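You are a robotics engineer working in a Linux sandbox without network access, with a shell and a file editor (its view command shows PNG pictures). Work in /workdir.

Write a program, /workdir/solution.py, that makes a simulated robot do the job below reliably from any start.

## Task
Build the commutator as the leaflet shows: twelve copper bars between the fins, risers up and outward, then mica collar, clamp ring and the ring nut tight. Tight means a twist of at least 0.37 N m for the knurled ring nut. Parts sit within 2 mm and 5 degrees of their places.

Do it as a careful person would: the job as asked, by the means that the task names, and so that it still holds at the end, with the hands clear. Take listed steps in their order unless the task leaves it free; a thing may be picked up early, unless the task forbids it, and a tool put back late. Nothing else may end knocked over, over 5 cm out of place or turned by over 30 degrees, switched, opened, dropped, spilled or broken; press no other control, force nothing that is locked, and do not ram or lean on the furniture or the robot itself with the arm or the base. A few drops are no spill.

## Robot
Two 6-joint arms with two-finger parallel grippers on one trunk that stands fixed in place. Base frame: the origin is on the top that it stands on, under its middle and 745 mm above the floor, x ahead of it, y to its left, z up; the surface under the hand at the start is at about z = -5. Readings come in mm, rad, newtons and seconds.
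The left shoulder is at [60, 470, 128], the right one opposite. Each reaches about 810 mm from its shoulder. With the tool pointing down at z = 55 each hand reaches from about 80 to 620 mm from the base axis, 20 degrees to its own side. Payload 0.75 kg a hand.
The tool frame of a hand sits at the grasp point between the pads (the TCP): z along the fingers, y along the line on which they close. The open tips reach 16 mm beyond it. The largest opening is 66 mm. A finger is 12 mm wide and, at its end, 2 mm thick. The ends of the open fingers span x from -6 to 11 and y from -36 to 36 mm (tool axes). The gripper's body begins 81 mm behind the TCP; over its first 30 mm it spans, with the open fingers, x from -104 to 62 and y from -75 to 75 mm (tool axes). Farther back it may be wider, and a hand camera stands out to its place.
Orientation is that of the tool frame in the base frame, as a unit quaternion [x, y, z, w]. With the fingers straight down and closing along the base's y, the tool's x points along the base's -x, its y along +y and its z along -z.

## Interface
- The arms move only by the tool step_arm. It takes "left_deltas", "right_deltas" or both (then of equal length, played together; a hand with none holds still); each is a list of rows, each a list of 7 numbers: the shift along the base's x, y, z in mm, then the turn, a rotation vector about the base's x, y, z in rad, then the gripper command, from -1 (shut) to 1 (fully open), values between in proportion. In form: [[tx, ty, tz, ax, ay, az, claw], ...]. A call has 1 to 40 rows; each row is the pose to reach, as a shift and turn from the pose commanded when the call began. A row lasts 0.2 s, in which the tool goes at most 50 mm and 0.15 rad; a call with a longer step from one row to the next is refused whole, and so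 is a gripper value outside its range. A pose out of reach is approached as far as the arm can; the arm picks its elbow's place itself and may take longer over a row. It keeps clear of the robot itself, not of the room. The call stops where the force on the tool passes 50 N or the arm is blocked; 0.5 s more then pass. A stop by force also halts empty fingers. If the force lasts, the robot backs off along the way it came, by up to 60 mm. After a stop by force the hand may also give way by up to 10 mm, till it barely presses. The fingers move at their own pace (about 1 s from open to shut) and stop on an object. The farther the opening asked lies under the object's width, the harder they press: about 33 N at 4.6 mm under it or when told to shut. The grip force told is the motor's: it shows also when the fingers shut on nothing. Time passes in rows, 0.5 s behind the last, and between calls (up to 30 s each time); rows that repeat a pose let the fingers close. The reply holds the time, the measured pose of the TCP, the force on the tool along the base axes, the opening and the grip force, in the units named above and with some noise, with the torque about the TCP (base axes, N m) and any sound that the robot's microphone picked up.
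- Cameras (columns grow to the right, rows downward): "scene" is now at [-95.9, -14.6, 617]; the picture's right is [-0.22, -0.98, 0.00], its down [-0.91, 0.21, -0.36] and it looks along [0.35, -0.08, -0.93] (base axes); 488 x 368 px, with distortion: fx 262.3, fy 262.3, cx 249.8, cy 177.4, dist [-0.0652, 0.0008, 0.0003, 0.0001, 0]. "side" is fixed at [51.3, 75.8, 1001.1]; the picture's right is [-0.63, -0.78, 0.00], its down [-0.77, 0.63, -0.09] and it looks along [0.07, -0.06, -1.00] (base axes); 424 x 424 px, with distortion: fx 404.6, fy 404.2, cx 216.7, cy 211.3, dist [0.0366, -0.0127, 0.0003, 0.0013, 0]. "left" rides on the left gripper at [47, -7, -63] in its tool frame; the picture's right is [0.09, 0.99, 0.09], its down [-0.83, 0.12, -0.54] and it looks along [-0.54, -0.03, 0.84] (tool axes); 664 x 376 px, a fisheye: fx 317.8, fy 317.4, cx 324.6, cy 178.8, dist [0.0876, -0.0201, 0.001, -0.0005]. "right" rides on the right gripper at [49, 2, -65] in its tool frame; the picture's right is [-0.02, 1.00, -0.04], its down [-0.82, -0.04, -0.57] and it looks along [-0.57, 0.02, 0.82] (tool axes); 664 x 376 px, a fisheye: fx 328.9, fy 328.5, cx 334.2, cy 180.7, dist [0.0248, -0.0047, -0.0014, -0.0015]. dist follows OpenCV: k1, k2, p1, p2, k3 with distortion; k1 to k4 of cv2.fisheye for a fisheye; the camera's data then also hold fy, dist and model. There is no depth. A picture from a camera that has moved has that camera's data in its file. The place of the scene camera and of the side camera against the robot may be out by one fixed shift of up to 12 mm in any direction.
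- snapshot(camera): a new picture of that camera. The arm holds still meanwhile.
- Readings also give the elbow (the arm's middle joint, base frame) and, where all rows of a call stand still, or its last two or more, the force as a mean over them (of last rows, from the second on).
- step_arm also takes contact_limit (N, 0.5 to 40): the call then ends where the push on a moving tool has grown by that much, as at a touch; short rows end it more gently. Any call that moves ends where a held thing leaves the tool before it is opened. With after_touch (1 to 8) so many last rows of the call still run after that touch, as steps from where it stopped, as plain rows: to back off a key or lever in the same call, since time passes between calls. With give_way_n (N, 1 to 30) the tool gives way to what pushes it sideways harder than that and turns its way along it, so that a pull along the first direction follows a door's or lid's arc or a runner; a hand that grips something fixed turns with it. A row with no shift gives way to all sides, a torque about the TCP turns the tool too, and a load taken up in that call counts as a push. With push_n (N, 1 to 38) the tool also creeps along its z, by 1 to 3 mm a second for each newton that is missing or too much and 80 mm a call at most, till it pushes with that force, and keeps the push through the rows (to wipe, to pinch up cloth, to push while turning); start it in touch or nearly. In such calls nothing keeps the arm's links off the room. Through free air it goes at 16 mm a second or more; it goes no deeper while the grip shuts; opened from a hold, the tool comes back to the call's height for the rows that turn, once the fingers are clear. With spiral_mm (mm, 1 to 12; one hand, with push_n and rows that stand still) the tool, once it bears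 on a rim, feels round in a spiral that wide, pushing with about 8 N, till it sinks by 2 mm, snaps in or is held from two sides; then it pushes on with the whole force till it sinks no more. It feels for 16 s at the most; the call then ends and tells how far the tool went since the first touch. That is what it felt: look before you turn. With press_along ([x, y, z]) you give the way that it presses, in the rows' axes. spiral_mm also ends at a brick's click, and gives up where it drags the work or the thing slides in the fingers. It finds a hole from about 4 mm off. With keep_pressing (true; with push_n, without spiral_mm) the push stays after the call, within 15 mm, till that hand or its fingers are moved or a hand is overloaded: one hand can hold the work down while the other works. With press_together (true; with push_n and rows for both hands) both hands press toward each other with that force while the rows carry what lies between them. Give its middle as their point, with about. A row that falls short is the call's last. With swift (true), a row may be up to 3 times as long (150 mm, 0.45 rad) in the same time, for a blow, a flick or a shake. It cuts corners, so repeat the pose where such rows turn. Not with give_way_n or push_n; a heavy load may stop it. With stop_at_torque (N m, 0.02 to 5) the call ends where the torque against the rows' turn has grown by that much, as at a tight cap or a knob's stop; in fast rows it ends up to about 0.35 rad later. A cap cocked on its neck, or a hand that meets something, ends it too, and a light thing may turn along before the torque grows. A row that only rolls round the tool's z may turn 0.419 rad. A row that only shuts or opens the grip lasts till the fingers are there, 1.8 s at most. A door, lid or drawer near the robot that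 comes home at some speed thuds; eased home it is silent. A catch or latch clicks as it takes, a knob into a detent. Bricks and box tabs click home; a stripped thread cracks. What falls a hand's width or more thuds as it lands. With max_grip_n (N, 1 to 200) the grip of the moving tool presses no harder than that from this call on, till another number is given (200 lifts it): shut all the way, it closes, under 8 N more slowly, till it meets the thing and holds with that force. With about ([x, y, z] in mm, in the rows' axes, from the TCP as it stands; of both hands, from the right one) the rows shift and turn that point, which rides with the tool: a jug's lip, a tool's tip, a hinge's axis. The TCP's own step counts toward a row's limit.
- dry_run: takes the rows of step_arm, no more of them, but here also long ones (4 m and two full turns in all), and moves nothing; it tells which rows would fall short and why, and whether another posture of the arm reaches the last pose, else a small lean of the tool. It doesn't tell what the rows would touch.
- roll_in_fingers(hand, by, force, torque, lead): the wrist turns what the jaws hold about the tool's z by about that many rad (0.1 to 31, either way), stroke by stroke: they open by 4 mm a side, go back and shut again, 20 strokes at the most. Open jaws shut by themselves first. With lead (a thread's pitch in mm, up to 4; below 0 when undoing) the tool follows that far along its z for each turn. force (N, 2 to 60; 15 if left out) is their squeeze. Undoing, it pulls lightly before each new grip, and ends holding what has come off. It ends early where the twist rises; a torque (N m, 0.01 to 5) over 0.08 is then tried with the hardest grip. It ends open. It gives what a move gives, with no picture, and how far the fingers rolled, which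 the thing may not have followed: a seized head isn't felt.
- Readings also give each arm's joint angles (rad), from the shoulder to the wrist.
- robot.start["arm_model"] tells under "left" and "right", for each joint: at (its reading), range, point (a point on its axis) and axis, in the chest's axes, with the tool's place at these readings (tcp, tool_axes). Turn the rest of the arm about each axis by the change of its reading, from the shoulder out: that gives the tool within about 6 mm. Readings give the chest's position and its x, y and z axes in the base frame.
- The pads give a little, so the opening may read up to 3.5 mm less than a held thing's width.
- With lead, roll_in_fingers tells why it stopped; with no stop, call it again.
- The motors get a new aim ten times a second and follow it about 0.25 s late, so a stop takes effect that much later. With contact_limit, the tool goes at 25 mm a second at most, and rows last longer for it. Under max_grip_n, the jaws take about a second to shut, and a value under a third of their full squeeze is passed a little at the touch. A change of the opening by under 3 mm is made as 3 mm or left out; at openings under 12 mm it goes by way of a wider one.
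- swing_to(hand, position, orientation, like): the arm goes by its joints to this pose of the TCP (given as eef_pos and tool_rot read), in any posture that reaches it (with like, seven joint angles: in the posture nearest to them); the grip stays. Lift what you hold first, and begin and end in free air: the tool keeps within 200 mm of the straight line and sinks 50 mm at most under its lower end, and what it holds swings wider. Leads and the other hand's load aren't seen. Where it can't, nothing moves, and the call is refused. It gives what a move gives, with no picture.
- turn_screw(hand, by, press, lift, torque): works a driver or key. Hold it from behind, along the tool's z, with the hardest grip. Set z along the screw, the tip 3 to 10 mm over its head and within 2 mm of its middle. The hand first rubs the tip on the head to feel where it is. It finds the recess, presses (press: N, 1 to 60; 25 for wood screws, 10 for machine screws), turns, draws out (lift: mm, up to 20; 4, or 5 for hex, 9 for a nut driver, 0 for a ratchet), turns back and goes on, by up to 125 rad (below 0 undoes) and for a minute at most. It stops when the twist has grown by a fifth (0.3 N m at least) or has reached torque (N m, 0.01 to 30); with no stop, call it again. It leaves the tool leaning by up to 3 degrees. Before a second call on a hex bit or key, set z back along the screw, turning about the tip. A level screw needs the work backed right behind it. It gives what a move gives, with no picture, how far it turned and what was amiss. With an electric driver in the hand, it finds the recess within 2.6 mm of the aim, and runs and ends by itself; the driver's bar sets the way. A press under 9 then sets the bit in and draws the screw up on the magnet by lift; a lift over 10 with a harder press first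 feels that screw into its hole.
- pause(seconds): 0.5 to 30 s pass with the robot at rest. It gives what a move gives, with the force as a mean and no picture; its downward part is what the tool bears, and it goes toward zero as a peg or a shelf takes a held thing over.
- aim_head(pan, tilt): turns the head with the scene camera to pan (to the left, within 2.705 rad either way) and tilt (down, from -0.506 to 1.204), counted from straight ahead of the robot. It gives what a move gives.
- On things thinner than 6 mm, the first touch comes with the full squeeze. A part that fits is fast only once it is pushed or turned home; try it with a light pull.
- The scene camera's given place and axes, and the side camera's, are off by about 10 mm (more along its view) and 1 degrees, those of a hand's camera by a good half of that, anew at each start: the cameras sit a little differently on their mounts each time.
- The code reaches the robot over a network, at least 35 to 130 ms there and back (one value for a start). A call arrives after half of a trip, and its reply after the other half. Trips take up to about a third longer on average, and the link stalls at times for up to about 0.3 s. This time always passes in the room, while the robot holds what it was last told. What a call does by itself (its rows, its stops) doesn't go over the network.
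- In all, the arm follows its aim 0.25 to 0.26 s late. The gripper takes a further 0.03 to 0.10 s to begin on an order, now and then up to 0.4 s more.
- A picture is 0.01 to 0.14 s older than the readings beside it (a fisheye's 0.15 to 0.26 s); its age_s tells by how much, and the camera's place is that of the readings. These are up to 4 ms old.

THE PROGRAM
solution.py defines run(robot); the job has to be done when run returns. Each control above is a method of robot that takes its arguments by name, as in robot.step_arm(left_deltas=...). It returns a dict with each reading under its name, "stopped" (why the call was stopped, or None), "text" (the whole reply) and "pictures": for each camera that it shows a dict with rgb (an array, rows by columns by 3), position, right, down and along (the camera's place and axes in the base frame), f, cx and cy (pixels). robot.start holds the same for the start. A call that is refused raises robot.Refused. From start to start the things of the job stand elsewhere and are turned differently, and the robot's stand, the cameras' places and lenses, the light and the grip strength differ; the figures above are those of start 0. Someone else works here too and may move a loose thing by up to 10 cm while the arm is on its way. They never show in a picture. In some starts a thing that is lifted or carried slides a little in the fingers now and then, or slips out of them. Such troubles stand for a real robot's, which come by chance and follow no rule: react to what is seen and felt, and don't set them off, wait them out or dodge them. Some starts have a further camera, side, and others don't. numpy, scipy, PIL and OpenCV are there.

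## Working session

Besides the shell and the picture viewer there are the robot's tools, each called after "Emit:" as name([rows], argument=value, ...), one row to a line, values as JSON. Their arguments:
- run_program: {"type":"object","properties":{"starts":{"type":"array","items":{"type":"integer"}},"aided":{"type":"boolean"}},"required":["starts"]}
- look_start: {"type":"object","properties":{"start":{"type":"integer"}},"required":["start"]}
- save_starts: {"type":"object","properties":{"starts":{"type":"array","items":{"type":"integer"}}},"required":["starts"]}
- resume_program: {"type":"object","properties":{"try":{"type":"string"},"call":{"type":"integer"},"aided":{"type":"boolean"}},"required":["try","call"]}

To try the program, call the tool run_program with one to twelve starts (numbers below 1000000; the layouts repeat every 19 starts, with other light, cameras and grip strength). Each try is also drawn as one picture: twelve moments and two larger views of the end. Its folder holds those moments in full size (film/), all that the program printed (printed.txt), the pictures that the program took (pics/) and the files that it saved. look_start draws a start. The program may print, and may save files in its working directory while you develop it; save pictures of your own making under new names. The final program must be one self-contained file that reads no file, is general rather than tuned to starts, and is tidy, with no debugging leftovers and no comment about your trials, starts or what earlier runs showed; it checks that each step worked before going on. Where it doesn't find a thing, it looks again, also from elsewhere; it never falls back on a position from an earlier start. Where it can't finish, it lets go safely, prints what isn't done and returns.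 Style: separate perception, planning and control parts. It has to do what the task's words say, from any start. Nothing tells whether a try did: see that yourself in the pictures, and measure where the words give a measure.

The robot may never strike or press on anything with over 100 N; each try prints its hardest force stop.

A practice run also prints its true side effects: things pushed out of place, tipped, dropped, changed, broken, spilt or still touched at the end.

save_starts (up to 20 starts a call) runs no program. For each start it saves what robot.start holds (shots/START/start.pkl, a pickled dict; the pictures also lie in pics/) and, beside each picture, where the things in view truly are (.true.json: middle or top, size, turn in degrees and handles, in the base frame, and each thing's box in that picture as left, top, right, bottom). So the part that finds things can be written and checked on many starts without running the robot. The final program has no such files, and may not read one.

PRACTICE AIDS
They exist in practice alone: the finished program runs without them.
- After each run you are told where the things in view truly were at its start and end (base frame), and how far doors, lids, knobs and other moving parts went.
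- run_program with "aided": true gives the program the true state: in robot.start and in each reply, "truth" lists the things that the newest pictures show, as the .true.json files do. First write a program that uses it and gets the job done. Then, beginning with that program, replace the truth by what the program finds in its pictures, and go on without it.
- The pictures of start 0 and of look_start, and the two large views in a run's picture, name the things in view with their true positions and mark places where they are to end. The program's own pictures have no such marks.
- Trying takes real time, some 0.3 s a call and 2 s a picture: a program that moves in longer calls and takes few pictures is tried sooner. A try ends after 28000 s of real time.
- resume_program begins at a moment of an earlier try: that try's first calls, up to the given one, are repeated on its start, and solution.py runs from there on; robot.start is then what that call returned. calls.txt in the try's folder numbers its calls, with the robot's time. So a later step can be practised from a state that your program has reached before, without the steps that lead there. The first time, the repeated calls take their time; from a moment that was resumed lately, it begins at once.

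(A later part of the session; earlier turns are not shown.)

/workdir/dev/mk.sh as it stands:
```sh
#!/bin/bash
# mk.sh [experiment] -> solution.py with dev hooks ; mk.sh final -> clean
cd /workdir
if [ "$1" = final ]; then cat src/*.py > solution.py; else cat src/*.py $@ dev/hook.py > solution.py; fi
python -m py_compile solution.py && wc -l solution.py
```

Emit:
resume_program(try="036_start570010", call=99)

```text
start 570010: the program ran to its end; ended at 282 s after 0 calls; force stops 0; side effects: the hand isn't clear of wc bar0; picture: runs/040_start570010/film.png
truly, at the start (base frame, mm): copper bar middle [171.0, 156.0, 29.0], turned -18.0 degrees; copper bar middle [157.0, 113.0, 29.0], turned -18.0 degrees; copper bar middle [143.0, 70.0, 29.0], turned -7.0 degrees; copper bar middle [237.0, 134.0, 29.0], turned -18.0 degrees; copper bar middle [223.0, 91.0, 29.0], turned -18.0 degrees; copper bar middle [209.0, 48.0, 29.0], turned -22.0 degrees; copper bar middle [193.0, -248.0, 29.0], turned 23.0 degrees; copper bar middle [211.0, -290.0, 29.0], turned 23.0 degrees; copper bar middle [229.0, -331.0, 29.0], turned 23.0 degrees; copper bar middle [257.0, -221.0, 29.0], turned 23.0 degrees; copper bar middle [275.0, -262.0, 29.0], turned 23.0 degrees; copper bar middle [293.0, -303.0, 29.0], turned 14.0 degrees; mica collar middle [428.0, 177.0, 8.0], turned -109.0 degrees; steel clamp ring middle [424.0, -208.0, 10.0], turned -88.0 degrees; knurled ring nut middle [348.0, -349.0, 4.0], turned -144.0 degrees; pocket block middle [238.0, -278.0, 7.0], turned -67.0 degrees
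truly, at the end (base frame, mm): copper bar middle [329.0, -20.0, 47.0], turned 83.0 degrees; copper bar middle [157.0, 113.0, 29.0], turned -18.0 degrees; copper bar middle [143.0, 70.0, 29.0], turned -7.0 degrees; copper bar middle [237.0, 134.0, 29.0], turned -18.0 degrees; copper bar middle [223.0, 91.0, 29.0], turned -18.0 degrees; copper bar middle [209.0, 48.0, 29.0], turned -22.0 degrees; copper bar middle [193.0, -248.0, 29.0], turned 23.0 degrees; copper bar middle [211.0, -290.0, 29.0], turned 23.0 degrees; copper bar middle [229.0, -331.0, 29.0], turned 23.0 degrees; copper bar middle [257.0, -221.0, 29.0], turned 23.0 degrees; copper bar middle [275.0, -262.0, 29.0], turned 23.0 degrees; copper bar middle [293.0, -303.0, 29.0], turned 14.0 degrees; mica collar middle [428.0, 177.0, 8.0], turned -109.0 degrees; steel clamp ring middle [424.0, -208.0, 10.0], turned -88.0 degrees; knurled ring nut middle [348.0, -349.0, 4.0], turned -144.0 degrees; pocket block middle [185.0, 104.0, 7.0], turned -108.0 degrees
None [321.6, -6.3, 93.7] [-0.5, 0.9, -4.5] 34.3 [1.141, 0.654, 0.0, 1.052, -0.202, 1.361, 1.101] ["left joints allow a turn about the tool's z of: [4.014, -1.92]"]
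```

```bash
cd /workdir && dev/mk.sh final
```

```text
2002 solution.py
```

```bash
cd /workdir && ls && wc -l src/*.py && cat src/k_control.py
```

```text
__pycache__
dev
pics
runs
shots
solution.py
solution_final_ctx8.py.bak
src
src_ctx3
src_ctx5a
src_ctx6a
src_ctx7a
src_ctx7b
src_ctx8a
start0
tmp
   94 src/a_geometry.py
  106 src/b_shapes.py
  203 src/c_parts.py
  212 src/d_fit.py
  124 src/e_look.py
   86 src/f_calibration.py
  194 src/g_scene.py
   88 src/h_arm_model.py
  286 src/i_plan.py
  176 src/k_control.py
  214 src/l_hands.py
  219 src/m_builder.py
 2002 total
# ======================================================================================
# Control
# ======================================================================================


class Trouble(Exception):
    """A step did not work."""


class Lag:
    """Learns how far beyond its goal a soft arm must be aimed, for friction, its weight and its load.

    The gains: an offset of the aim (6), each joint's friction (6), the shoulder's friction under
    weight (1), the weight that each joint is short of bearing (6), and the share of the load (1).
    """

    COMPLIANCE = np.array([1.3, 0.5, 0.33, 1.5, 1.4, 4.0]) * DEG
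    SCATTER = np.array([0.55] * 3 + [0.13 * DEG] * 3)
    DRIFT = np.r_[[0.7] * 3, [0.12 * DEG] * 3, np.zeros(14)]

    def __init__(self, linkage):
        self.linkage = linkage
        self.gains = np.r_[np.zeros(6), np.array([0.25, 0.35, 0.45, 0.12, 0.22, 0.35, 0.8]) * DEG, np.full(6, 5.0), 1]
        self.doubt = np.diag(np.r_[np.zeros(6), np.full(6, 0.1 * DEG), 0.3 * DEG, np.full(6, 1.5), 0.25] ** 2)
        self.restart()

    def restart(self):
        self.gains[:6] = self.doubt[:6] = self.doubt[:, :6] = 0
        self.doubt += np.diag((4 * self.DRIFT) ** 2)

    def effects(self, joints, directions, load):
        """The tool's pose, its Jacobian, and its twist for a unit of each gain."""
        tool, points, axes = self.linkage.chain(joints)
        jacobian = np.c_[np.cross(axes, tool[:3, 3] - points), axes].T
        levers = np.cross(axes, apply(tool, 0.6 * self.linkage.wrist) - points)[:, 2] / 1000
        offset = np.eye(6)
        offset[3:, 3:] = tool[:3, :3]
        friction, sag = jacobian * directions, jacobian * self.COMPLIANCE
        return tool, jacobian, np.c_[offset, friction, friction[:, 1] * abs(levers[1]), sag * levers,
                                     sag @ jacobian[2] * load / 1000]

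    def aim(self, joints, directions, load):
        tool, _, effects = self.effects(joints, directions, load)
        return moved(tool, effects @ self.gains)

    def learn(self, joints, directions, load, reached):
        tool, jacobian, effects = self.effects(joints, directions, load)
        idle = jacobian * (1 - np.abs(directions)) * 0.5 * DEG
        spread = self.doubt @ effects.T
        gain = spread @ np.linalg.inv(effects @ spread + np.diag(self.SCATTER ** 2) + idle @ idle.T)
        self.gains += gain @ difference(tool, reached)
        doubt = self.doubt - gain @ spread.T
        self.doubt = (doubt + doubt.T) / 2

    def travel(self, angle):
        self.doubt += np.diag(self.DRIFT ** 2) * (0.05 + min(angle, 2))


class Arm:
    """Moves one arm to true poses: the readings corrected by the joints' calibrated offsets."""

    ROWS = 22
    ROLL = 2.6
    EMPTY = 4.0
    SINKING_STEP, HELD_UP = 12.0, 12.0
    ROW_SHIFT, ROW_TURN = 49.0, 0.147
    BEARING = 10.0

    def __init__(self, robot, side):
        self.robot, self.side = robot, side
        chest = pose(np.transpose(robot.start["chest axes"]), robot.start["chest position"])
        self.linkage = Linkage(robot.start["arm_model"][side], chest)
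        self.outward = np.sign(self.linkage.shoulder[1])
        self.lag = Lag(self.linkage)
        self.offsets, self.mount = np.zeros(6), None
        self.load = 0.0
        self.read(robot.start)
        self.opening = self.gap
        self.command = self.lag.aim(self.joints, np.zeros(6), self.load)

    def read(self, reply):
        attitude = Rotation.from_quat(reply[self.side + "_tool_rot"]).as_matrix()
        self.reading = pose(attitude, reply[self.side + "_eef_pos"])
        self.joints = self.linkage.solve(self.reading)
        self.gap = reply[self.side + "_finger_gap"]
        self.torque = np.array(reply[self.side + "_torque"])
        self.bears = reply[self.side + "_wrist_force"][2] > self.BEARING

    @property
    def tool(self):
        return self.linkage.forward(self.joints + self.offsets)

    def joints_for(self, tool):
        return self.linkage.solve(tool) - self.offsets

    def within_rows(self, aims):
        """Yields the aims, with more between them where a step would be too long for a row."""
        for start, end in zip([self.command] + aims, aims):
            way = difference(end, start)
            count = int(max(length(way[:3]) / self.ROW_SHIFT, length(way[3:]) / self.ROW_TURN)) + 1
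            yield from (moved(start, way * k / count) for k in range(1, count))
            yield end

    def play(self, aims, **options):
        """Sends the aims as rows; raises Trouble where the robot stops short of them."""
        aims = list(self.within_rows(aims))
        claw = float(np.clip(2 * self.opening / Fingers.OPEN - 1, -1, 1))
        for part in np.array_split(np.array(aims), (len(aims) - 1) // self.ROWS + 1):
            rows = [difference(aim, self.command).tolist() + [claw] for aim in part]
            try:
                reply = self.robot.step_arm(**{self.side + "_deltas": rows}, **options)
            except self.robot.Refused as refusal:
                raise Trouble(refusal) from refusal
            self.read(reply)
            if reply["stopped"] or "out of reach" in reply["text"]:
                self.lag.restart()
                self.command = self.lag.aim(self.joints, np.zeros(6), self.load)
                raise Trouble(reply["stopped"] or "a pose is out of reach")
            self.command = part[-1]
            if self.load and self.gap < self.EMPTY:
                raise Trouble("a part has slipped out of the fingers")

    def move(self, *goals, step=40.0, touching=False):
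        """Goes through the goals in straight lines. Returns the twist that is left to the last one."""
        path = [self.joints]
        for start, goal in zip((self.tool, *goals), goals):
            pace = min(step, self.SINKING_STEP) if goal[2, 3] < start[2, 3] - 10 else step
            path += self.linkage.line(path[-1], self.joints_for(goal), pace, 0.12)
        directions = np.clip(np.diff(path, axis=0) / (0.03 * DEG), -1, 1)
        aims = [self.lag.aim(joints, way, self.load) for joints, way in zip(path[1:], directions)]
        self.play(aims + aims[-1:] * 2)
        self.lag.travel(length(path[-1] - path[0]))
        left = difference(goals[-1], self.tool)
        if not touching:
            if length(left[:3]) > self.HELD_UP:
                raise Trouble(f"something holds up the {self.side} hand")
            self.lag.learn(path[-1], directions[-1], self.load, self.reading)
        return left

    def settle(self, goal, within=1.5, tries=3):
        """Moves until the tool has come to rest close to the goal, or just over something that is in its way."""
        for _ in range(tries):
            left = difference(goal, self.tool)
            if self.bears and left[2] < 0:
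                self.move(shift(z=1) @ self.tool, touching=True)
                break
            if length(left[:3]) > within or length(left[3:]) > within * DEG:
                self.move(goal, step=20)

    def touch_down(self, goal):
        """Sinks to the goal and a little beyond, until the hand bears on something. Returns its height over it."""
        for depth in (1, 4, 7):
            if not self.bears:
                self.move(shift(z=-depth) @ goal, step=3, touching=True)
        return self.tool[2, 3] - goal[2, 3]

    def relax(self):
        """Stops pushing on what the hand touches."""
        self.play([self.lag.aim(self.joints, np.zeros(6), self.load)] * 2)

    def roll(self, angle, pitch, step=0.04, **options):
        """Turns what the pads hold about its axis, following its thread."""
        count = int(abs(angle) / step) + 1
        pads = self.command @ shift(*Fingers.PAD)
        aims = [pads @ turn(Z, part) @ shift(*Z * pitch * part / (2 * np.pi) - Fingers.PAD)
                for part in angle * np.arange(1, count + 1) / count]
        self.play(aims + aims[-1:] * 2, **options)

    def picture(self):
        return self.robot.snapshot(camera=self.side)["pictures"][self.side]

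    def grip(self, opening):
        self.opening = opening
        self.play([self.command] * 6)
```

```bash
cd /workdir && cat src/l_hands.py src/m_builder.py
```

```text
class Hands:
    """Moves one arm at a time, and takes, hands over and lets go of parts."""

    WEIGHTS = {Bar: 1.1, Collar: 0.3, ClampRing: 2.7, Nut: 1.2}

    def __init__(self, robot):
        self.arms = [Arm(robot, side) for side in ("left", "right")]
        self.planner = Planner(self.arms, robot.start["pictures"]["scene"]["position"])
        self.scene = self.held = None

    def in_turn(self):
        return sorted(self.arms, key=lambda arm: arm is not self.arm)

    def look(self):
        return Look(self.arm.picture(), self.arm)

    def travel(self, goal, hang=40.0, radius=50.0):
        obstacles = self.scene.obstacles() if self.scene else np.zeros((0, 4))
        self.arm.move(*self.planner.route(self.arm.tool, goal, obstacles, hang, radius))

    def park(self, but=None):
        for arm in self.in_turn():
            parking = self.planner.parking(arm)
            if arm is not but and length(difference(parking, arm.tool)) > 20:
                self.arm = arm
                self.travel(parking)

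    def use(self, arm):
        self.park(but=arm)
        self.arm = arm

    def sight(self, part, doubt, tilt):
        """Looks at a part again before the fingers come close to it."""
        kind, things = part.kind, self.scene.things(part)
        if self.held:
            things = [(Fingers.solid(self.held.arm.gap), part.place @ self.held.grip)]
        spin = 0.02 * doubt if kind is Bar else 0.001
        fit = self.look().find(self.scene.resting[kind], part.place, [doubt] * 3 + [tilt, tilt, spin], things)
        if fit.score < Fit.FAINT:
            self.forget(part, f"a {kind.NAME} is not where it was seen")
        part.place = fit.place

    def forget(self, part, reason):
        """Gives up on a part until it has been found anew."""
        if part in self.scene.loose:
            self.scene.loose.remove(part)
            self.scene.lost = part.middle
        raise Trouble(reason)

    def grasp(self, plan, doubt=6.0, tilt=0.025):
        arm, part, name = self.arm, plan.part, plan.part.kind.NAME
        arm.opening = 36 if part.kind is Bar else Fingers.OPEN
        self.travel(plan.pick @ shift(z=-2 * doubt - (23 if part.kind is Bar else 48)))
        self.sight(part, doubt, tilt)
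        arm.opening = plan.opening
        arm.settle(plan.pick @ shift(z=-16))
        self.sight(part, 2, tilt)
        if arm.move(plan.pick, step=20, touching=True)[:3] @ plan.pick[:3, 2] > 5:
            self.forget(part, f"something keeps the fingers from a {name}")
        arm.settle(plan.pick, tries=2)
        arm.grip(0)
        if abs(arm.gap - plan.width) > 4:
            self.forget(part, f"the grip missed a {name}")
        plan.close_at(arm.tool)
        self.held, arm.load = plan, self.WEIGHTS[part.kind]

    def take(self, plan):
        self.use(plan.arm)
        self.planner.note(plan)
        self.grasp(plan)
        self.scene.loose.remove(plan.part)
        self.arm.move(shift(z=22) @ self.arm.tool, step=8)

    def release(self, spare):
        """Stops pressing, opens the fingers by so much and draws them back."""
        arm = self.arm
        if self.held and self.held.arm is arm:
            self.held = None
        arm.load = 0.0
        arm.relax()
        arm.grip(min(arm.gap + spare, Fingers.OPEN))
        arm.move(arm.tool @ shift(z=-22), step=8)

    def see_held(self):
        """Sees how the part lies in the fingers, where it may have slid or swung. Returns the look."""
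        plan, look = self.held, self.look()
        kind, pads = plan.part.kind, shift(*Fingers.PAD)
        doubt = [1.5, 3, 3, 0.08, 0.03, 0.03] if kind is Bar else [3, 3, 3, 0.06, 0.06, 0.001]
        for angle in (0, -10, 10, -20, 20):
            expected = look.tool @ pads @ turn(Y, angle * DEG) @ inverse(plan.grip @ pads)
            fit = look.find(self.scene.shapes[kind], expected, doubt)
            if fit.score > Fit.SOUND:
                plan.grip = inverse(fit.place) @ look.tool
                break
        return look

    def carry(self, place):
        """Brings the held part to a pose, high enough for it to turn over on the way."""
        self.travel(place @ self.held.grip, 85, 70)

    def hand_over(self):
        """Lets the other hand take the held part in its usual grip."""
        giver, taking = self.arm, self.planner.handover(self.scene, self.held)
        self.carry(taking.part.place)
        giver.settle(taking.part.place @ self.held.grip, within=3)
        taking.part.place = giver.tool @ inverse(self.held.grip)
        self.arm = taking.arm
        self.grasp(taking, 10, 0.08)
        self.arm = giver
        self.release(12)
        giver.move(giver.tool @ shift(z=-60))
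        self.use(taking.arm)

    def set_down(self):
        """Puts the held part on the table, at another spot if something holds the hand up on its way down."""
        arm, plan = self.arm, self.held
        for _ in range(3):
            place = self.planner.clearing(self.scene, plan)
            self.carry(shift(z=20) @ place)
            self.see_held()
            arm.settle(shift(z=12) @ place @ plan.grip)
            if arm.touch_down(place @ plan.grip) < 9:
                break
            self.scene.block(place[:2, 3])
        part = Part(plan.part.kind, pose(place[:3, :3], (arm.tool @ inverse(plan.grip))[:3, 3]))
        self.release(12)
        self.scene.loose.append(part)

    def free(self):
        """After a setback: draws back an empty hand, and sets down what is still held."""
        if self.held and self.held.arm.gap < Arm.EMPTY:
            self.scene.lost = self.scene.landing(self.held.arm.tool[:2, 3])
            self.held.arm.load, self.held = 0.0, None
        if not self.held or self.held.arm is not self.arm:
            self.release(8)
        if self.held:
            self.use(self.held.arm)
            self.set_down()


class Scout:
    """Takes the hands' cameras round to find things."""

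    def __init__(self, hands):
        self.hands, self.planner = hands, hands.planner
        self.surveys = itertools.count()

    def visit(self, arm, poses):
        self.hands.use(arm)
        looks = []
        for lookout in poses:
            self.hands.travel(lookout)
            if arm.opening < Fingers.OPEN:
                arm.grip(Fingers.OPEN)
            looks.append(self.hands.look())
        return looks

    def survey(self):
        count = next(self.surveys)
        return [look for arm in self.hands.in_turn() for look in self.visit(arm, self.planner.survey(arm, count))]

    def finger_views(self, arm):
        """Yields views of the open fingers before different backgrounds."""
        arm.opening = Fingers.OPEN
        for yaw in (0, -60, 60):
            arm.move(self.planner.parking(arm) @ turn(Z, yaw * DEG))
            yield View(arm.picture())

    def explore(self):
        """Finds the hub, calibrates both hands on it, and returns the scene with the parts."""
        calibration = Calibration(self.hands.arms)
        for arm in self.hands.arms:
            if not calibration.see_fingers(arm, self.finger_views(arm)):
                raise Trouble(f"the {arm.side} camera does not show its fingers")
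        looks = self.survey()
        if not calibration.spot_hub(looks):
            raise Trouble("the hub is not to be seen")
        for arm in self.hands.in_turn():
            views = self.visit(arm, self.planner.hub_views(arm, calibration.hub))
            if not sum(calibration.see_hub(look, 10) for look in views):
                raise Trouble(f"the {arm.side} camera does not show the hub")
        scene = Scene(calibration.hub, calibration.scale)
        scene.search(looks)
        return scene

    def examine(self, scene, kind, points):
        """Looks closely round each point that is within reach, and yields what is most like the part there."""
        for point in points:
            arm = self.planner.nearest(point)
            views = self.planner.close_views(arm, point, scene)
            if len(views) > 1 and self.planner.between_bases(point[None]):
                looks = self.visit(arm, views)
                closer = [spot for spot in scene.suspects(kind, looks, point) if length(spot - point) < 35]
                yield from (scene.identify(kind, looks, spot) for spot in closer[:1] + [point])

    def seek(self, scene, kind):
        """Finds a missing part: first among all that stands upright, then wherever something like it shows."""
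        near = Part(kind, scene.seats(kind)[0]).middle if scene.lost is None else scene.lost
        looks = self.survey()
        scene.search(looks)
        scene.loose = [part for part in scene.loose if part.kind is not kind or length(part.middle - near) > 20]
        scene.lost = None
        if scene.lacks(kind):
            points, best = scene.suspects(kind, looks, near), Part(kind, None, 0.0)
            for part in itertools.islice(self.examine(scene, kind, points[:3] + [near] + points[3:]), 14):
                best = max(best, part, key=lambda candidate: candidate.score)
                if best.score > Fit.SURE:
                    break
            if best.score < Fit.SOUND:
                raise Trouble(f"a {kind.NAME} is not to be found")
            scene.add(best)


class Builder:
    """Runs the job step by step, and checks each step."""

    STEPS, SETBACKS, REPEATS = 70, 16, 4
    TIGHT, AMPLY_TIGHT = 0.42, 0.56

    def __init__(self, robot):
        self.hands = Hands(robot)
        self.scout = Scout(self.hands)
        self.drags = [0.2]
        self.tight = False

    @property
    def arm(self):
        return self.hands.arm

    @property
    def scene(self):
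        return self.hands.scene

    # ------------------------------------------------------------------------------ fitting a part

    def as_seen(self, look, seat, kind, place):
        """The seat as this look shows the hub, past a part at place."""
        scene = self.scene
        hub = look.find(scene.shapes[Hub], scene.hub, [2, 2, 2, 0.01, 0.01, 0.01],
                        scene.things()[1:] + [(scene.shapes[kind], place)])
        return hub.place @ inverse(scene.hub) @ seat if hub.score > Fit.SOUND and hub.sight > 60 else seat

    def insert_bar(self, plan):
        """Lowers the bar a little outside its slot, wedges it in between the fins and pushes it down."""
        arm, tip = self.arm, turn(Y, DEG)
        above = plan.seat @ shift(8, 0, Bar.HEIGHT * self.scene.scale + 9)
        self.hands.travel(above @ plan.grip, plan.grip[2, 3] + 9, Bar.RADIUS + 8)
        for _ in range(3):
            look = self.hands.see_held()
            seat = self.as_seen(look, plan.seat, Bar, look.tool @ inverse(plan.grip))
            arm.settle(seat @ shift(8, 0, 41) @ plan.grip, within=1.2)
            if arm.move(seat @ shift(8, 0, 20) @ tip @ plan.grip, step=6, touching=True)[2] > -5:
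                arm.move(seat @ shift(-3, 0, 20) @ tip @ plan.grip, step=4, touching=True)
                arm.move(seat @ shift(-2, 0, 9) @ tip @ plan.grip, seat @ shift(z=-4) @ plan.grip,
                         step=4, touching=True)
                if (inverse(seat) @ arm.tool @ inverse(plan.grip))[2, 3] < 1.5:
                    return self.hands.release(8)
            arm.move(shift(z=20) @ arm.tool, above @ plan.grip, step=8)
        raise Trouble("a bar does not go into its slot")

    def slip_on(self, plan):
        """Lowers a round part over the shaft as far as it goes; a little to each side if it keeps catching."""
        arm, kind, k = self.arm, plan.part.kind, self.scene.scale
        top = k * (Hub.SHAFT_TOP - kind.SEAT)
        bottom = top - 10 * k if kind is Nut else 0
        self.hands.travel(plan.seat @ shift(z=top + 15) @ plan.grip, plan.grip[2, 3] + 15, kind.RADIUS + 15)
        for aside in ((0, 0), (0, 0), (2, 0), (-2, 0), (0, 2), (0, -2)):
            seat = plan.seat @ shift(*aside)
            arm.settle(seat @ shift(z=top + 8) @ plan.grip)
            self.hands.see_held()
            arm.settle(seat @ shift(z=top + 4) @ plan.grip, within=1.0, tries=5)
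            if all(arm.move(seat @ shift(z=z) @ plan.grip, step=4, touching=True)[2] > -short
                   for z, short in ((top - 8, 6.5), (min(top - 11, bottom + 10), 6.5), (bottom - 4, 8.5))):
                return self.hands.release(12)
            arm.move(seat @ shift(z=top + 8) @ plan.grip, step=8, touching=True)
        raise Trouble(f"the {kind.NAME} does not go over the shaft")

    def inspect(self, plan):
        """Counts a part as fitted once a look shows it in its seat."""
        scene, kind = self.scene, plan.part.kind
        scene.lost = Part(kind, plan.seat).middle
        self.arm.opening = 50 if kind is Bar else Fingers.OPEN
        for height, yaw in ((55, 0), (75, 40)):
            view = shift(z=height) @ plan.seat @ plan.grip
            self.arm.move(view @ turn(Z, -yaw * DEG * np.sign(self.arm.joints[5])), step=20)
            look = self.hands.look()
            seat = self.as_seen(look, plan.seat, kind, plan.seat)
            fit = look.find(scene.shapes[kind], seat @ shift(z=6 * (kind is Nut)),
                            [2, 2, 4, 0.03, 0.03, 0.03 if kind is Bar else 0.001], scene.things())
            if fit.score > Fit.SOUND and Part(kind, fit.place).sits_on(seat):
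                scene.fitted.append(Part(kind, plan.seat))
                scene.lost = None
                return
        raise Trouble(f"a {kind.NAME} is not in its seat")

    def fit(self, kind):
        """Fits one more part of this kind, or stands up one that has fallen over."""
        plan = self.hands.planner.choose(self.scene, kind, self.arm)
        if plan.cost >= Planner.IMPOSSIBLE:
            self.hands.forget(plan.part, f"a {kind.NAME} is out of reach")
        self.hands.take(plan)
        if plan.seat is None:
            if plan.from_below:
                self.hands.hand_over()
            self.hands.set_down()
        else:
            (self.insert_bar if kind is Bar else self.slip_on)(plan)
            self.inspect(plan)

    # ------------------------------------------------------------------------------ the nut

    def over_nut(self, height, wind):
        """Opens the hand over the nut with the wrist wound back. Returns the nut's height and the pose to grip it."""
        scene, seat = self.scene, self.scene.fitted[-1].place
        grip = pinch(0, Nut.HEIGHT * scene.scale - 2, 0, 0)
        grip = turn(Z, self.arm.joints_for(seat @ grip)[5] + wind) @ grip
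        self.arm.opening = width(Nut, scene.scale) + 13
        for above in (16, 40):
            self.hands.travel(seat @ shift(z=height + above) @ grip, hang=0)
            fit = self.hands.look().find(scene.shapes[Nut], seat @ shift(z=height), [2, 2, 3, 0.03, 0.03, 0.001],
                                         scene.things()[:1])
            if fit.score > Fit.FAINT:
                return fit.place[2, 3] - seat[2, 3], pose(seat[:3, :3], fit.place[:3, 3]) @ grip
        scene.lost = scene.fitted.pop().middle
        raise Trouble("the ring nut is not on the shaft")

    def twist(self):
        """The torque on the wrist beyond that of turning the nut freely."""
        return self.arm.torque[2] - np.median(self.drags)

    def run_down(self, step):
        """Turns the nut until the wrist can go no farther or the twist rises. Tells whether it rose."""
        arm, angle = self.arm, Arm.ROLL - 0.3 - self.arm.joints[5]
        legs = int(angle / step / (Arm.ROWS - 3)) + 1
        try:
            for _ in range(legs):
                arm.roll(angle / legs, Nut.PITCH, step, stop_at_torque=0.35)
                if self.twist() > 0.15:
                    return True
                self.drags.append(arm.torque[2])
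        except Trouble:
            return arm.gap > Arm.EMPTY
        return False

    def wring(self):
        """Turns on by degrees; pads that slip bite again on the nut's next facet.

        Returns the most twist that two readings in a row show.
        """
        twists = [-1.0]
        while len(twists) < 34 and min(twists[-2:]) < self.AMPLY_TIGHT:
            self.arm.roll(DEG, Nut.PITCH)
            twists.append(self.twist())
        return max(map(min, twists, twists[1:]))

    def tighten(self):
        over = shift(z=70) @ self.scene.fitted[-1].place @ DOWN
        arm = self.hands.planner.nearest(over[:3, 3])
        self.hands.use(arm)
        self.hands.travel(over @ turn(Z, -arm.joints_for(over)[5]))
        height = 6.0
        for count in range(10):
            height, grip = self.over_nut(height, Arm.ROLL - count % 3 * 10 * DEG)
            arm.settle(grip, within=1.2, tries=4)
            arm.grip(0)
            arm.relax()
            on_nut = -4 < arm.gap - width(Nut, self.scene.scale) < 1
            tight = on_nut and self.run_down(0.1 if height > 3 else 0.05) and self.wring() > self.TIGHT
            arm.grip(min(arm.gap + 13, Fingers.OPEN))
            if tight:
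                break
        else:
            raise Trouble("the fingers cannot get the ring nut tight")
        if self.over_nut(height, -arm.joints[5])[0] > 3:
            raise Trouble("the ring nut is tight above its seat")
        self.tight = True

    # ------------------------------------------------------------------------------ the whole job

    def step(self):
        if self.scene is None:
            self.hands.scene = self.scout.explore()
        kind = next(filter(self.scene.seats, KINDS), None)
        if kind is None:
            self.tighten()
        elif self.scene.lost is not None or not self.scene.parts(kind):
            self.scout.seek(self.scene, kind)
        else:
            self.fit(kind)

    def build(self):
        """Works until the job is done or setbacks keep coming; returns what stood in the way if it is not done."""
        setbacks, steps = [], iter(range(self.STEPS))
        while True:
            try:
                if setbacks:
                    self.hands.free()
                for _ in steps:
                    self.step()
                    if self.tight:
                        return None
                return "the work makes no headway"
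            except Trouble as trouble:
                setbacks.append(str(trouble))
                if len(setbacks) > self.SETBACKS or setbacks.count(setbacks[-1]) > self.REPEATS:
                    return setbacks[-1]

    def leave(self):
        """Lets go of everything and takes both hands clear of the work."""
        for _ in range(3):
            with contextlib.suppress(Trouble):
                self.hands.free()
                return self.hands.park()

    def undone(self):
        if self.scene is None:
            return "no part is fitted"
        seats = self.scene.seats
        missing = [f"{len(seats(kind))} x {kind.NAME} not fitted" for kind in KINDS if seats(kind)]
        return ", ".join(missing + ["ring nut not made tight in its seat"])


def run(robot):
    builder = Builder(robot)
    try:
        obstacle = builder.build()
    finally:
        builder.leave()
    if obstacle:
        print(f"Not done: {builder.undone()} ({obstacle}).")
    else:
        print("Done: twelve bars, the collar and the clamp ring are fitted, and the ring nut is tight.")
```

```bash
cd /workdir && cat dev/ed.py; cat dev/mk.sh; cat dev/tr.sh; ls runs | tail -40; ls runs/036_start570010; cat runs/036_start570010/calls.txt | sed -n 1,140p | cut -c1-200
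```

```text
import glob
def sub(f,a,b):
    f=glob.glob('/workdir/src/%s_*.py'%f)[0] if len(f)==1 else f
    s=open(f).read(); assert s.count(a)==1,(f,a,s.count(a)); open(f,'w').write(s.replace(a,b))
def between(f,a,b,new):
    f=glob.glob('/workdir/src/%s_*.py'%f)[0] if len(f)==1 else f
    s=open(f).read(); assert s.count(a)==1,(f,a,s.count(a)); i=s.index(a); j=s.index(b,i) if b else len(s); open(f,'w').write(s[:i]+new+s[j:])
#!/bin/bash
# mk.sh [experiment] -> solution.py with dev hooks ; mk.sh final -> clean
cd /workdir
if [ "$1" = final ]; then cat src/*.py > solution.py; else cat src/*.py $@ dev/hook.py > solution.py; fi
python -m py_compile solution.py && wc -l solution.py
#!/bin/bash
# tr.sh RUN [from] [to] : say.txt without the survey's moves
awk -v a=${2:-0} -v b=${3:-99999} '{ if (match($0,/#[0-9]+/)) n=substr($0,RSTART+1,RLENGTH-1)+0 } /^#[0-9]+ [A-Z]/ {q=($2=="SURVEY"||$2=="SEARCH"||$2=="CLOSE_VIEWS")} n>=a && n<=b && (!q || /^#/ || /TROUBLE|examined/)' /workdir/runs/$1*/say.txt | sed -e 's/  */ /g' -e 's/\[ /[/g' -e 's/ \]/]/g' -e 's/ Tz [-0-9.]*//' | cut -c1-170
032_start38007
032_start38009
032_start38010
032_start38011
032_start38014
032_start38015
032_start38023
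032_start38033
032_start38034
033_start38015
034_start38015
035_start38011
035_start38015
035_start45001
035_start45002
035_start45003
035_start45004
035_start45005
035_start45006
035_start45007
035_start45008
035_start45009
035_start45010
036_start570001
036_start570002
036_start570003
036_start570004
036_start570005
036_start570006
036_start570007
036_start570008
036_start570009
036_start570010
036_start570011
036_start570019
037_start570007
037_start570010
038_start570010
039_start570010
040_start570010
calls.txt
film
film.png
pics
printed.txt
solution.py
1 4.2 s step_arm
2 8.4 s step_arm
3 8.5 s snapshot
4 13.9 s step_arm
5 18.0 s step_arm
6 18.1 s snapshot
7 22.2 s step_arm
8 22.3 s snapshot
9 25.7 s step_arm
10 28.9 s step_arm
11 29.0 s snapshot
12 32.8 s step_arm
13 36.6 s step_arm
14 36.7 s snapshot
15 39.5 s step_arm
16 39.5 s snapshot
17 43.6 s step_arm
18 43.6 s snapshot
19 47.5 s step_arm
20 51.3 s step_arm
21 51.3 s snapshot
22 53.7 s step_arm
23 53.8 s snapshot
24 57.6 s step_arm
25 57.7 s snapshot
26 61.4 s step_arm
27 64.9 s step_arm
28 65.0 s snapshot
29 69.2 s step_arm
30 73.2 s step_arm
31 76.2 s step_arm
32 76.2 s snapshot
33 79.7 s step_arm
34 82.8 s step_arm
35 82.9 s snapshot
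36 86.8 s step_arm
37 90.5 s step_arm
38 90.6 s snapshot
39 93.4 s step_arm
40 93.5 s snapshot
41 97.5 s step_arm
42 97.6 s snapshot
43 101.6 s step_arm
44 105.4 s step_arm
45 105.5 s snapshot
46 107.9 s step_arm
47 108.0 s snapshot
48 111.8 s step_arm
49 111.8 s snapshot
50 115.5 s step_arm
51 119.0 s step_arm
52 119.1 s snapshot
53 136.8 s step_arm
54 141.5 s step_arm
55 141.6 s snapshot
56 145.4 s step_arm
57 149.0 s step_arm
58 149.1 s snapshot
59 153.5 s step_arm
60 157.9 s step_arm
61 162.3 s step_arm
62 162.4 s snapshot
63 167.7 s step_arm
64 170.7 s step_arm
65 175.1 s step_arm
66 179.4 s step_arm
67 183.6 s step_arm
68 183.6 s snapshot
69 187.3 s step_arm
70 190.8 s step_arm
71 190.9 s snapshot
72 195.6 s step_arm
73 199.9 s step_arm
74 204.3 s step_arm
75 204.4 s snapshot
76 237.9 s step_arm
77 242.6 s step_arm
78 242.7 s snapshot
79 244.4 s step_arm
80 245.6 s step_arm
81 245.7 s snapshot
82 247.2 s step_arm
83 249.4 s step_arm
84 251.3 s step_arm
85 255.9 s step_arm
86 260.3 s step_arm
87 260.4 s snapshot
88 262.1 s step_arm
89 263.4 s step_arm
90 264.6 s step_arm
91 266.8 s step_arm
92 268.7 s step_arm
93 271.7 s step_arm
94 272.7 s step_arm
95 274.7 s step_arm
96 276.6 s step_arm
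97 277.6 s step_arm
98 279.6 s step_arm
99 281.6 s step_arm
100 282.5 s step_arm
101 284.5 s step_arm
102 286.5 s step_arm
103 287.5 s step_arm
104 289.4 s step_arm
105 291.4 s step_arm
106 295.8 s step_arm
107 299.6 s step_arm
108 303.4 s step_arm
109 303.5 s snapshot
110 305.2 s step_arm
111 306.4 s step_arm
112 307.5 s step_arm
113 307.6 s snapshot
114 309.1 s step_arm
115 311.2 s step_arm
116 313.2 s step_arm
117 318.1 s step_arm
118 322.7 s step_arm
119 322.8 s snapshot
120 324.5 s step_arm
121 325.7 s step_arm
122 328.3 s step_arm
123 330.6 s step_arm
124 330.7 s snapshot
125 332.4 s step_arm
126 333.6 s step_arm
127 334.7 s step_arm
128 337.3 s step_arm
129 339.7 s step_arm
130 339.8 s snapshot
131 341.9 s step_arm
132 343.1 s step_arm
133 345.6 s step_arm
134 348.0 s step_arm
135 352.5 s step_arm
136 356.5 s step_arm
137 360.5 s step_arm
138 360.6 s snapshot
139 362.2 s step_arm
140 363.4 s step_arm
```

```bash
cd /workdir && cat src/g_scene.py; cat dev/e12.py; ls dev
```

```text
# ======================================================================================
# Perception: what stands where
# ======================================================================================


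class Part:
    def __init__(self, kind, place, score=1.0):
        self.kind, self.place, self.score = kind, place, score

    @property
    def middle(self):
        return apply(self.place, self.kind.middle())

    @property
    def fallen(self):
        return lean(self.place) > 12 * DEG

    def sits_on(self, seat):
        """The nut counts as soon as it rests on its thread."""
        off = inverse(seat) @ self.place
        return (length(off[:2, 3]) < 3 and abs(off[2, 3]) < (12 if self.kind is Nut else 4.5) and lean(off) < 6 * DEG
                and (self.kind is not Bar or abs(heading(off)) < 8 * DEG))


class Scene:
    """The hub with what is fitted to it, the loose parts where they were last seen, and where one was lost."""

    TILES = grid((X, 330, Look.TILE), (Y, 540, Look.TILE)) + [270, 0, 0]

    def __init__(self, hub, scale):
        self.hub, self.scale = hub, scale
        self.table = hub[2, 3] + Hub.TABLE * scale
        self.shapes = {kind: kind.shape().scaled(scale) for kind in (Hub, *KINDS)}
        self.resting = {**self.shapes, Bar: Bar.shape(Bar.POCKET).scaled(scale)}
        self.loose, self.fitted = [], []
        self.racks = np.zeros((0, 4))
        self.lost = None

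    def seats(self, kind):
        """The free places for a kind of part."""
        if kind is Bar:
            seats = [self.hub @ turn(Z, 2 * np.pi * k / Hub.SLOTS) @ shift(Hub.SEAT * self.scale)
                     for k in range(Hub.SLOTS)]
        else:
            seats = [self.hub @ shift(z=kind.SEAT * self.scale)]
        taken = [part.place for part in self.fitted if part.kind is kind]
        return [seat for seat in seats if all(length(seat[:2, 3] - place[:2, 3]) > 10 for place in taken)]

    def parts(self, kind):
        return [part for part in self.loose if part.kind is kind]

    def lacks(self, kind):
        return len(self.parts(kind)) < len(self.seats(kind))

    def in_rack(self, part):
        return part.kind is Bar and abs(part.place[2, 3] - self.table - Bar.POCKET_FLOOR) < 3.3

    def things(self, without=None):
        """The hub and the parts as (shape, pose) pairs."""
        parts = [Part(Hub, self.hub)] + self.fitted + self.loose
        return [(self.shapes[part.kind], part.place) for part in parts if part is not without]

    def obstacles(self):
        """Upright cylinders round everything: x, y, radius and top."""
        k = self.scale
        rows = [[*self.hub[:2, 3], radius * k, self.hub[2, 3] + top * k] for radius, top in
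                ((1.3 * Hub.PLATE, Hub.PLATE_TOP), (Hub.CUP_OUT, Hub.FIN_TOP), (Hub.SHAFT, Hub.SHAFT_TOP))]
        for part in self.fitted + self.loose:
            points = apply(part.place, self.shapes[part.kind].points)
            rows.append([*part.middle[:2], length(points[:, :2] - part.middle[:2]).max(), points[:, 2].max()])
        return np.vstack([rows, self.racks])

    def clearances(self, points, without=None):
        """How far the points keep from the table with its racks, and from each thing."""
        racks = np.maximum(length(points[:, None, :2] - self.racks[:, :2]) - self.racks[:, 2],
                           points[:, 2:] - self.racks[:, 3])
        gaps = [shape.clearance(apply(inverse(place), points)).min() for shape, place in self.things(without)]
        return racks.min(initial=points[:, 2].min() - self.table), np.array(gaps)

    # ------------------------------------------------------------------------------ parts that stand upright

    def candidates(self, kind, looks, attitudes, height):
        """Places at that height over the table where one of the looks shows something like the part."""
        shape, count = self.resting[kind], len(self.seats(kind))
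        tiles = self.TILES + Z * (self.table + height)
        body = (grid((X, 10, 10), (Y, 10, 10))[:, None] + kind.body()[::3]).reshape(-1, 3)
        found = []
        for look in looks:
            likely = look.shows(tiles[:, None] + shape.points[::10], 0.4)
            likely &= look.share(look.colours[kind.COLOUR], tiles[:, None] + body) > 0.03
            likely &= (length(tiles - self.hub[:3, 3]) > 70) | (height > Hub.FIN_TOP)
            found += distinct(look.scan(shape, attitudes, tiles[likely]), 20)[:count + 2]
        return [place for _, place in distinct(found, 15, 20 * X)[:3 * count + 3]]

    def judged(self, kind, place, looks, tilt=0.02):
        """The part at about that place, scored by its edges and colour in the nearest looks."""
        shape = self.resting[kind]
        looks = [look for look in looks if look.shows(apply(place, shape.points)[None], 0.7)[0]]
        looks = sorted(looks, key=lambda look: look.distance(place[:3, 3]))[:4]
        if not looks:
            return Part(kind, place, 0.0)
        fits = [look.find(shape, place, [2, 2, 2, tilt, tilt, 0.1 if kind is Bar else 0.001]) for look in looks]
        colour = np.mean([look.share(look.colours[kind.COLOUR], apply(fit.place, kind.body())[None])
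                          for look, fit in zip(looks, fits)])
        score = sum(fit.score for fit in fits) / (len(fits) + 0.2) * min(1, 0.5 + colour)
        return Part(kind, pose(fits[0].place[:3, :3], np.mean([fit.place[:3, 3] for fit in fits], axis=0)), score)

    def search(self, looks):
        """Replaces the loose parts by those that the looks show standing in the racks and on the table."""
        found = []
        for kind in filter(self.seats, KINDS):
            attitudes = [turn(Z, angle) for angle in np.arange(24 if kind is Bar else 1) * 15 * DEG]
            places = self.candidates(kind, looks, attitudes, Bar.POCKET_FLOOR if kind is Bar else 0)
            found += [self.judged(kind, place, looks) for place in places]
        self.loose = []
        for part in sorted(found, key=lambda part: -part.score):
            apart = all(length(part.place[:2, 3] - other.place[:2, 3]) > 0.8 * (part.kind.RADIUS + other.kind.RADIUS)
                        for other in self.loose)
            if self.lacks(part.kind) and apart and part.score > Fit.SOUND:
                self.loose.append(Part(part.kind, upright(part.place), part.score))
        self.note_racks()

    def note_racks(self):
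        """The racks lie round the bars' feet and between them."""
        feet = [apply(part.place, X * Bar.INNER / 2)[:2] for part in filter(self.in_rack, self.loose)]
        for a, b in itertools.combinations_with_replacement(feet, 2):
            if length(a - b) < 90:
                self.block((a + b) / 2)

    def block(self, spot):
        """Notes that a rack, or something like it, stands on this spot of the table."""
        top = self.table + (Bar.POCKET + Bar.POCKET_FLOOR) * self.scale
        self.racks = np.vstack([self.racks, [*spot, Bar.RACK_MARGIN * self.scale, top]])

    # ------------------------------------------------------------------------------ parts that have fallen

    def landing(self, spot):
        """About where a part first lands that falls over this spot of the table."""
        obstacles = self.obstacles()
        under = length(obstacles[:, :2] - spot) < obstacles[:, 2] - Hub.SHAFT
        return np.r_[spot, obstacles[under, 3].max(initial=self.table) + 15]

    def stray_copper(self, looks):
        """(score, point) where the looks agree on copper that belongs to no known bar."""
        points = grid((X, 330, 8), (Y, 540, 8), (Z, 40, 10)) + [270, 0, self.table + 50]
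        bars = [(self.resting[Bar], part.place) for part in self.fitted + self.loose if part.kind is Bar]
        votes, voters = sum(np.array(look.votes(Bar.COLOUR, points, bars)) for look in looks)
        heat, found = votes / (voters + 1), []
        while heat.max() > 0.3 and len(found) < 12:
            away = length(points - points[heat.argmax()])
            found.append((heat.max(), np.average(points, 0, np.maximum(heat - 0.7 * heat.max(), 0) * (away < 35))))
            heat[away < 40] = 0
        return found

    def stray_rings(self, kind, looks):
        """(score, point) where the looks show something like a round part, either way up and at any height."""
        attitudes = [np.eye(4), shift(z=kind.HEIGHT * self.scale) @ turn(X, np.pi)]
        parts = [self.judged(kind, place, looks, 0.15) for height in (0, 14, 66)
                 for place in self.candidates(kind, looks, attitudes, height)]
        found = [(2 * part.score, shift(*part.middle)) for part in parts
                 if all(length(part.middle - other.middle) > 20 for other in self.loose)]
        return [(score, frame[:3, 3]) for score, frame in distinct(found, 25)]

    def suspects(self, kind, looks, near):
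        """Points where a missing part may lie, the likeliest first."""
        found = self.stray_copper(looks) if kind is Bar else self.stray_rings(kind, looks)
        return [point for _, point in sorted(found, key=lambda suspect: length(suspect[1] - near) / 1000 - suspect[0])]

    def identify(self, kind, looks, point):
        """The part as close looks show it at about that point, however it lies.

        It scores nothing if it is already known, or if it would reach into the table or another thing.
        """
        attitudes = all_attitudes(12 if kind is Bar else 1)
        places = [shift(*point) @ attitude @ shift(*-kind.middle()) for attitude in attitudes]
        things = [thing for thing in self.things() if length(thing[1][:3, 3] - point) < 120]
        doubt = np.array([4, 4, 4, 0.15, 0.15, 0.25 if kind is Bar else 0.001])
        fit = tumble(looks, self.shapes[kind], places, doubt, things)
        part = Part(kind, fit.frame, fit.score)
        if kind is Nut and lean(part.place) > np.pi / 2:
            part.place = part.place @ shift(z=Nut.HEIGHT * self.scale) @ turn(X, np.pi)
        points = apply(part.place, self.shapes[kind].points)
        part.score *= all(length(part.middle - other.middle) > 10 for other in self.loose)
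        part.score *= self.clearances(points)[1].min(initial=points[:, 2].min() - self.table) > -5
        return part

    def add(self, part):
        seats = [seat for seat in self.seats(part.kind) if part.sits_on(seat)]
        if seats:
            self.fitted.append(Part(part.kind, seats[0]))
        else:
            self.loose.append(part)


REPLAY=('032_start38015',363)
_so=Builder.slip_on
def _slip(self,plan):
    if plan.part.kind is not ClampRing: return _so(self,plan)
    rel=self.hands.release; seat=plan.seat; arm=self.arm
    def fake(s):
        print('  in at',arm.robot.n); arm.relax(); arm.move(shift(z=50)@arm.tool,step=6)
    self.hands.release=fake
    for o in ((0,0),(2.2,2.2),(-2.2,2.2),(0,3.5),(3.5,0)):
        plan.seat=shift(*o)@seat; print(o,arm.robot.n)
        try: _so(self,plan)
        except Trouble as t: print(t)
    plan.seat=seat; self.hands.release=rel
    return _so(self,plan)
Builder.slip_on=_slip
barba.py
base.py
crop.py
e1.py
e10.py
e11.py
e12.py
e2.py
e3.py
e4.py
e5.py
e6.py
e7.py
e8.py
e9.py
ed.py
fingba.py
fingba2.py
fric.py
hook.py
hubba.py
hubba2.py
hubba3.py
lag.py
lib.py
mk.sh
mont.py
nut.py
plans.py
plot.py
ringba.py
sag.py
show.py
stats.py
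tr.sh
```

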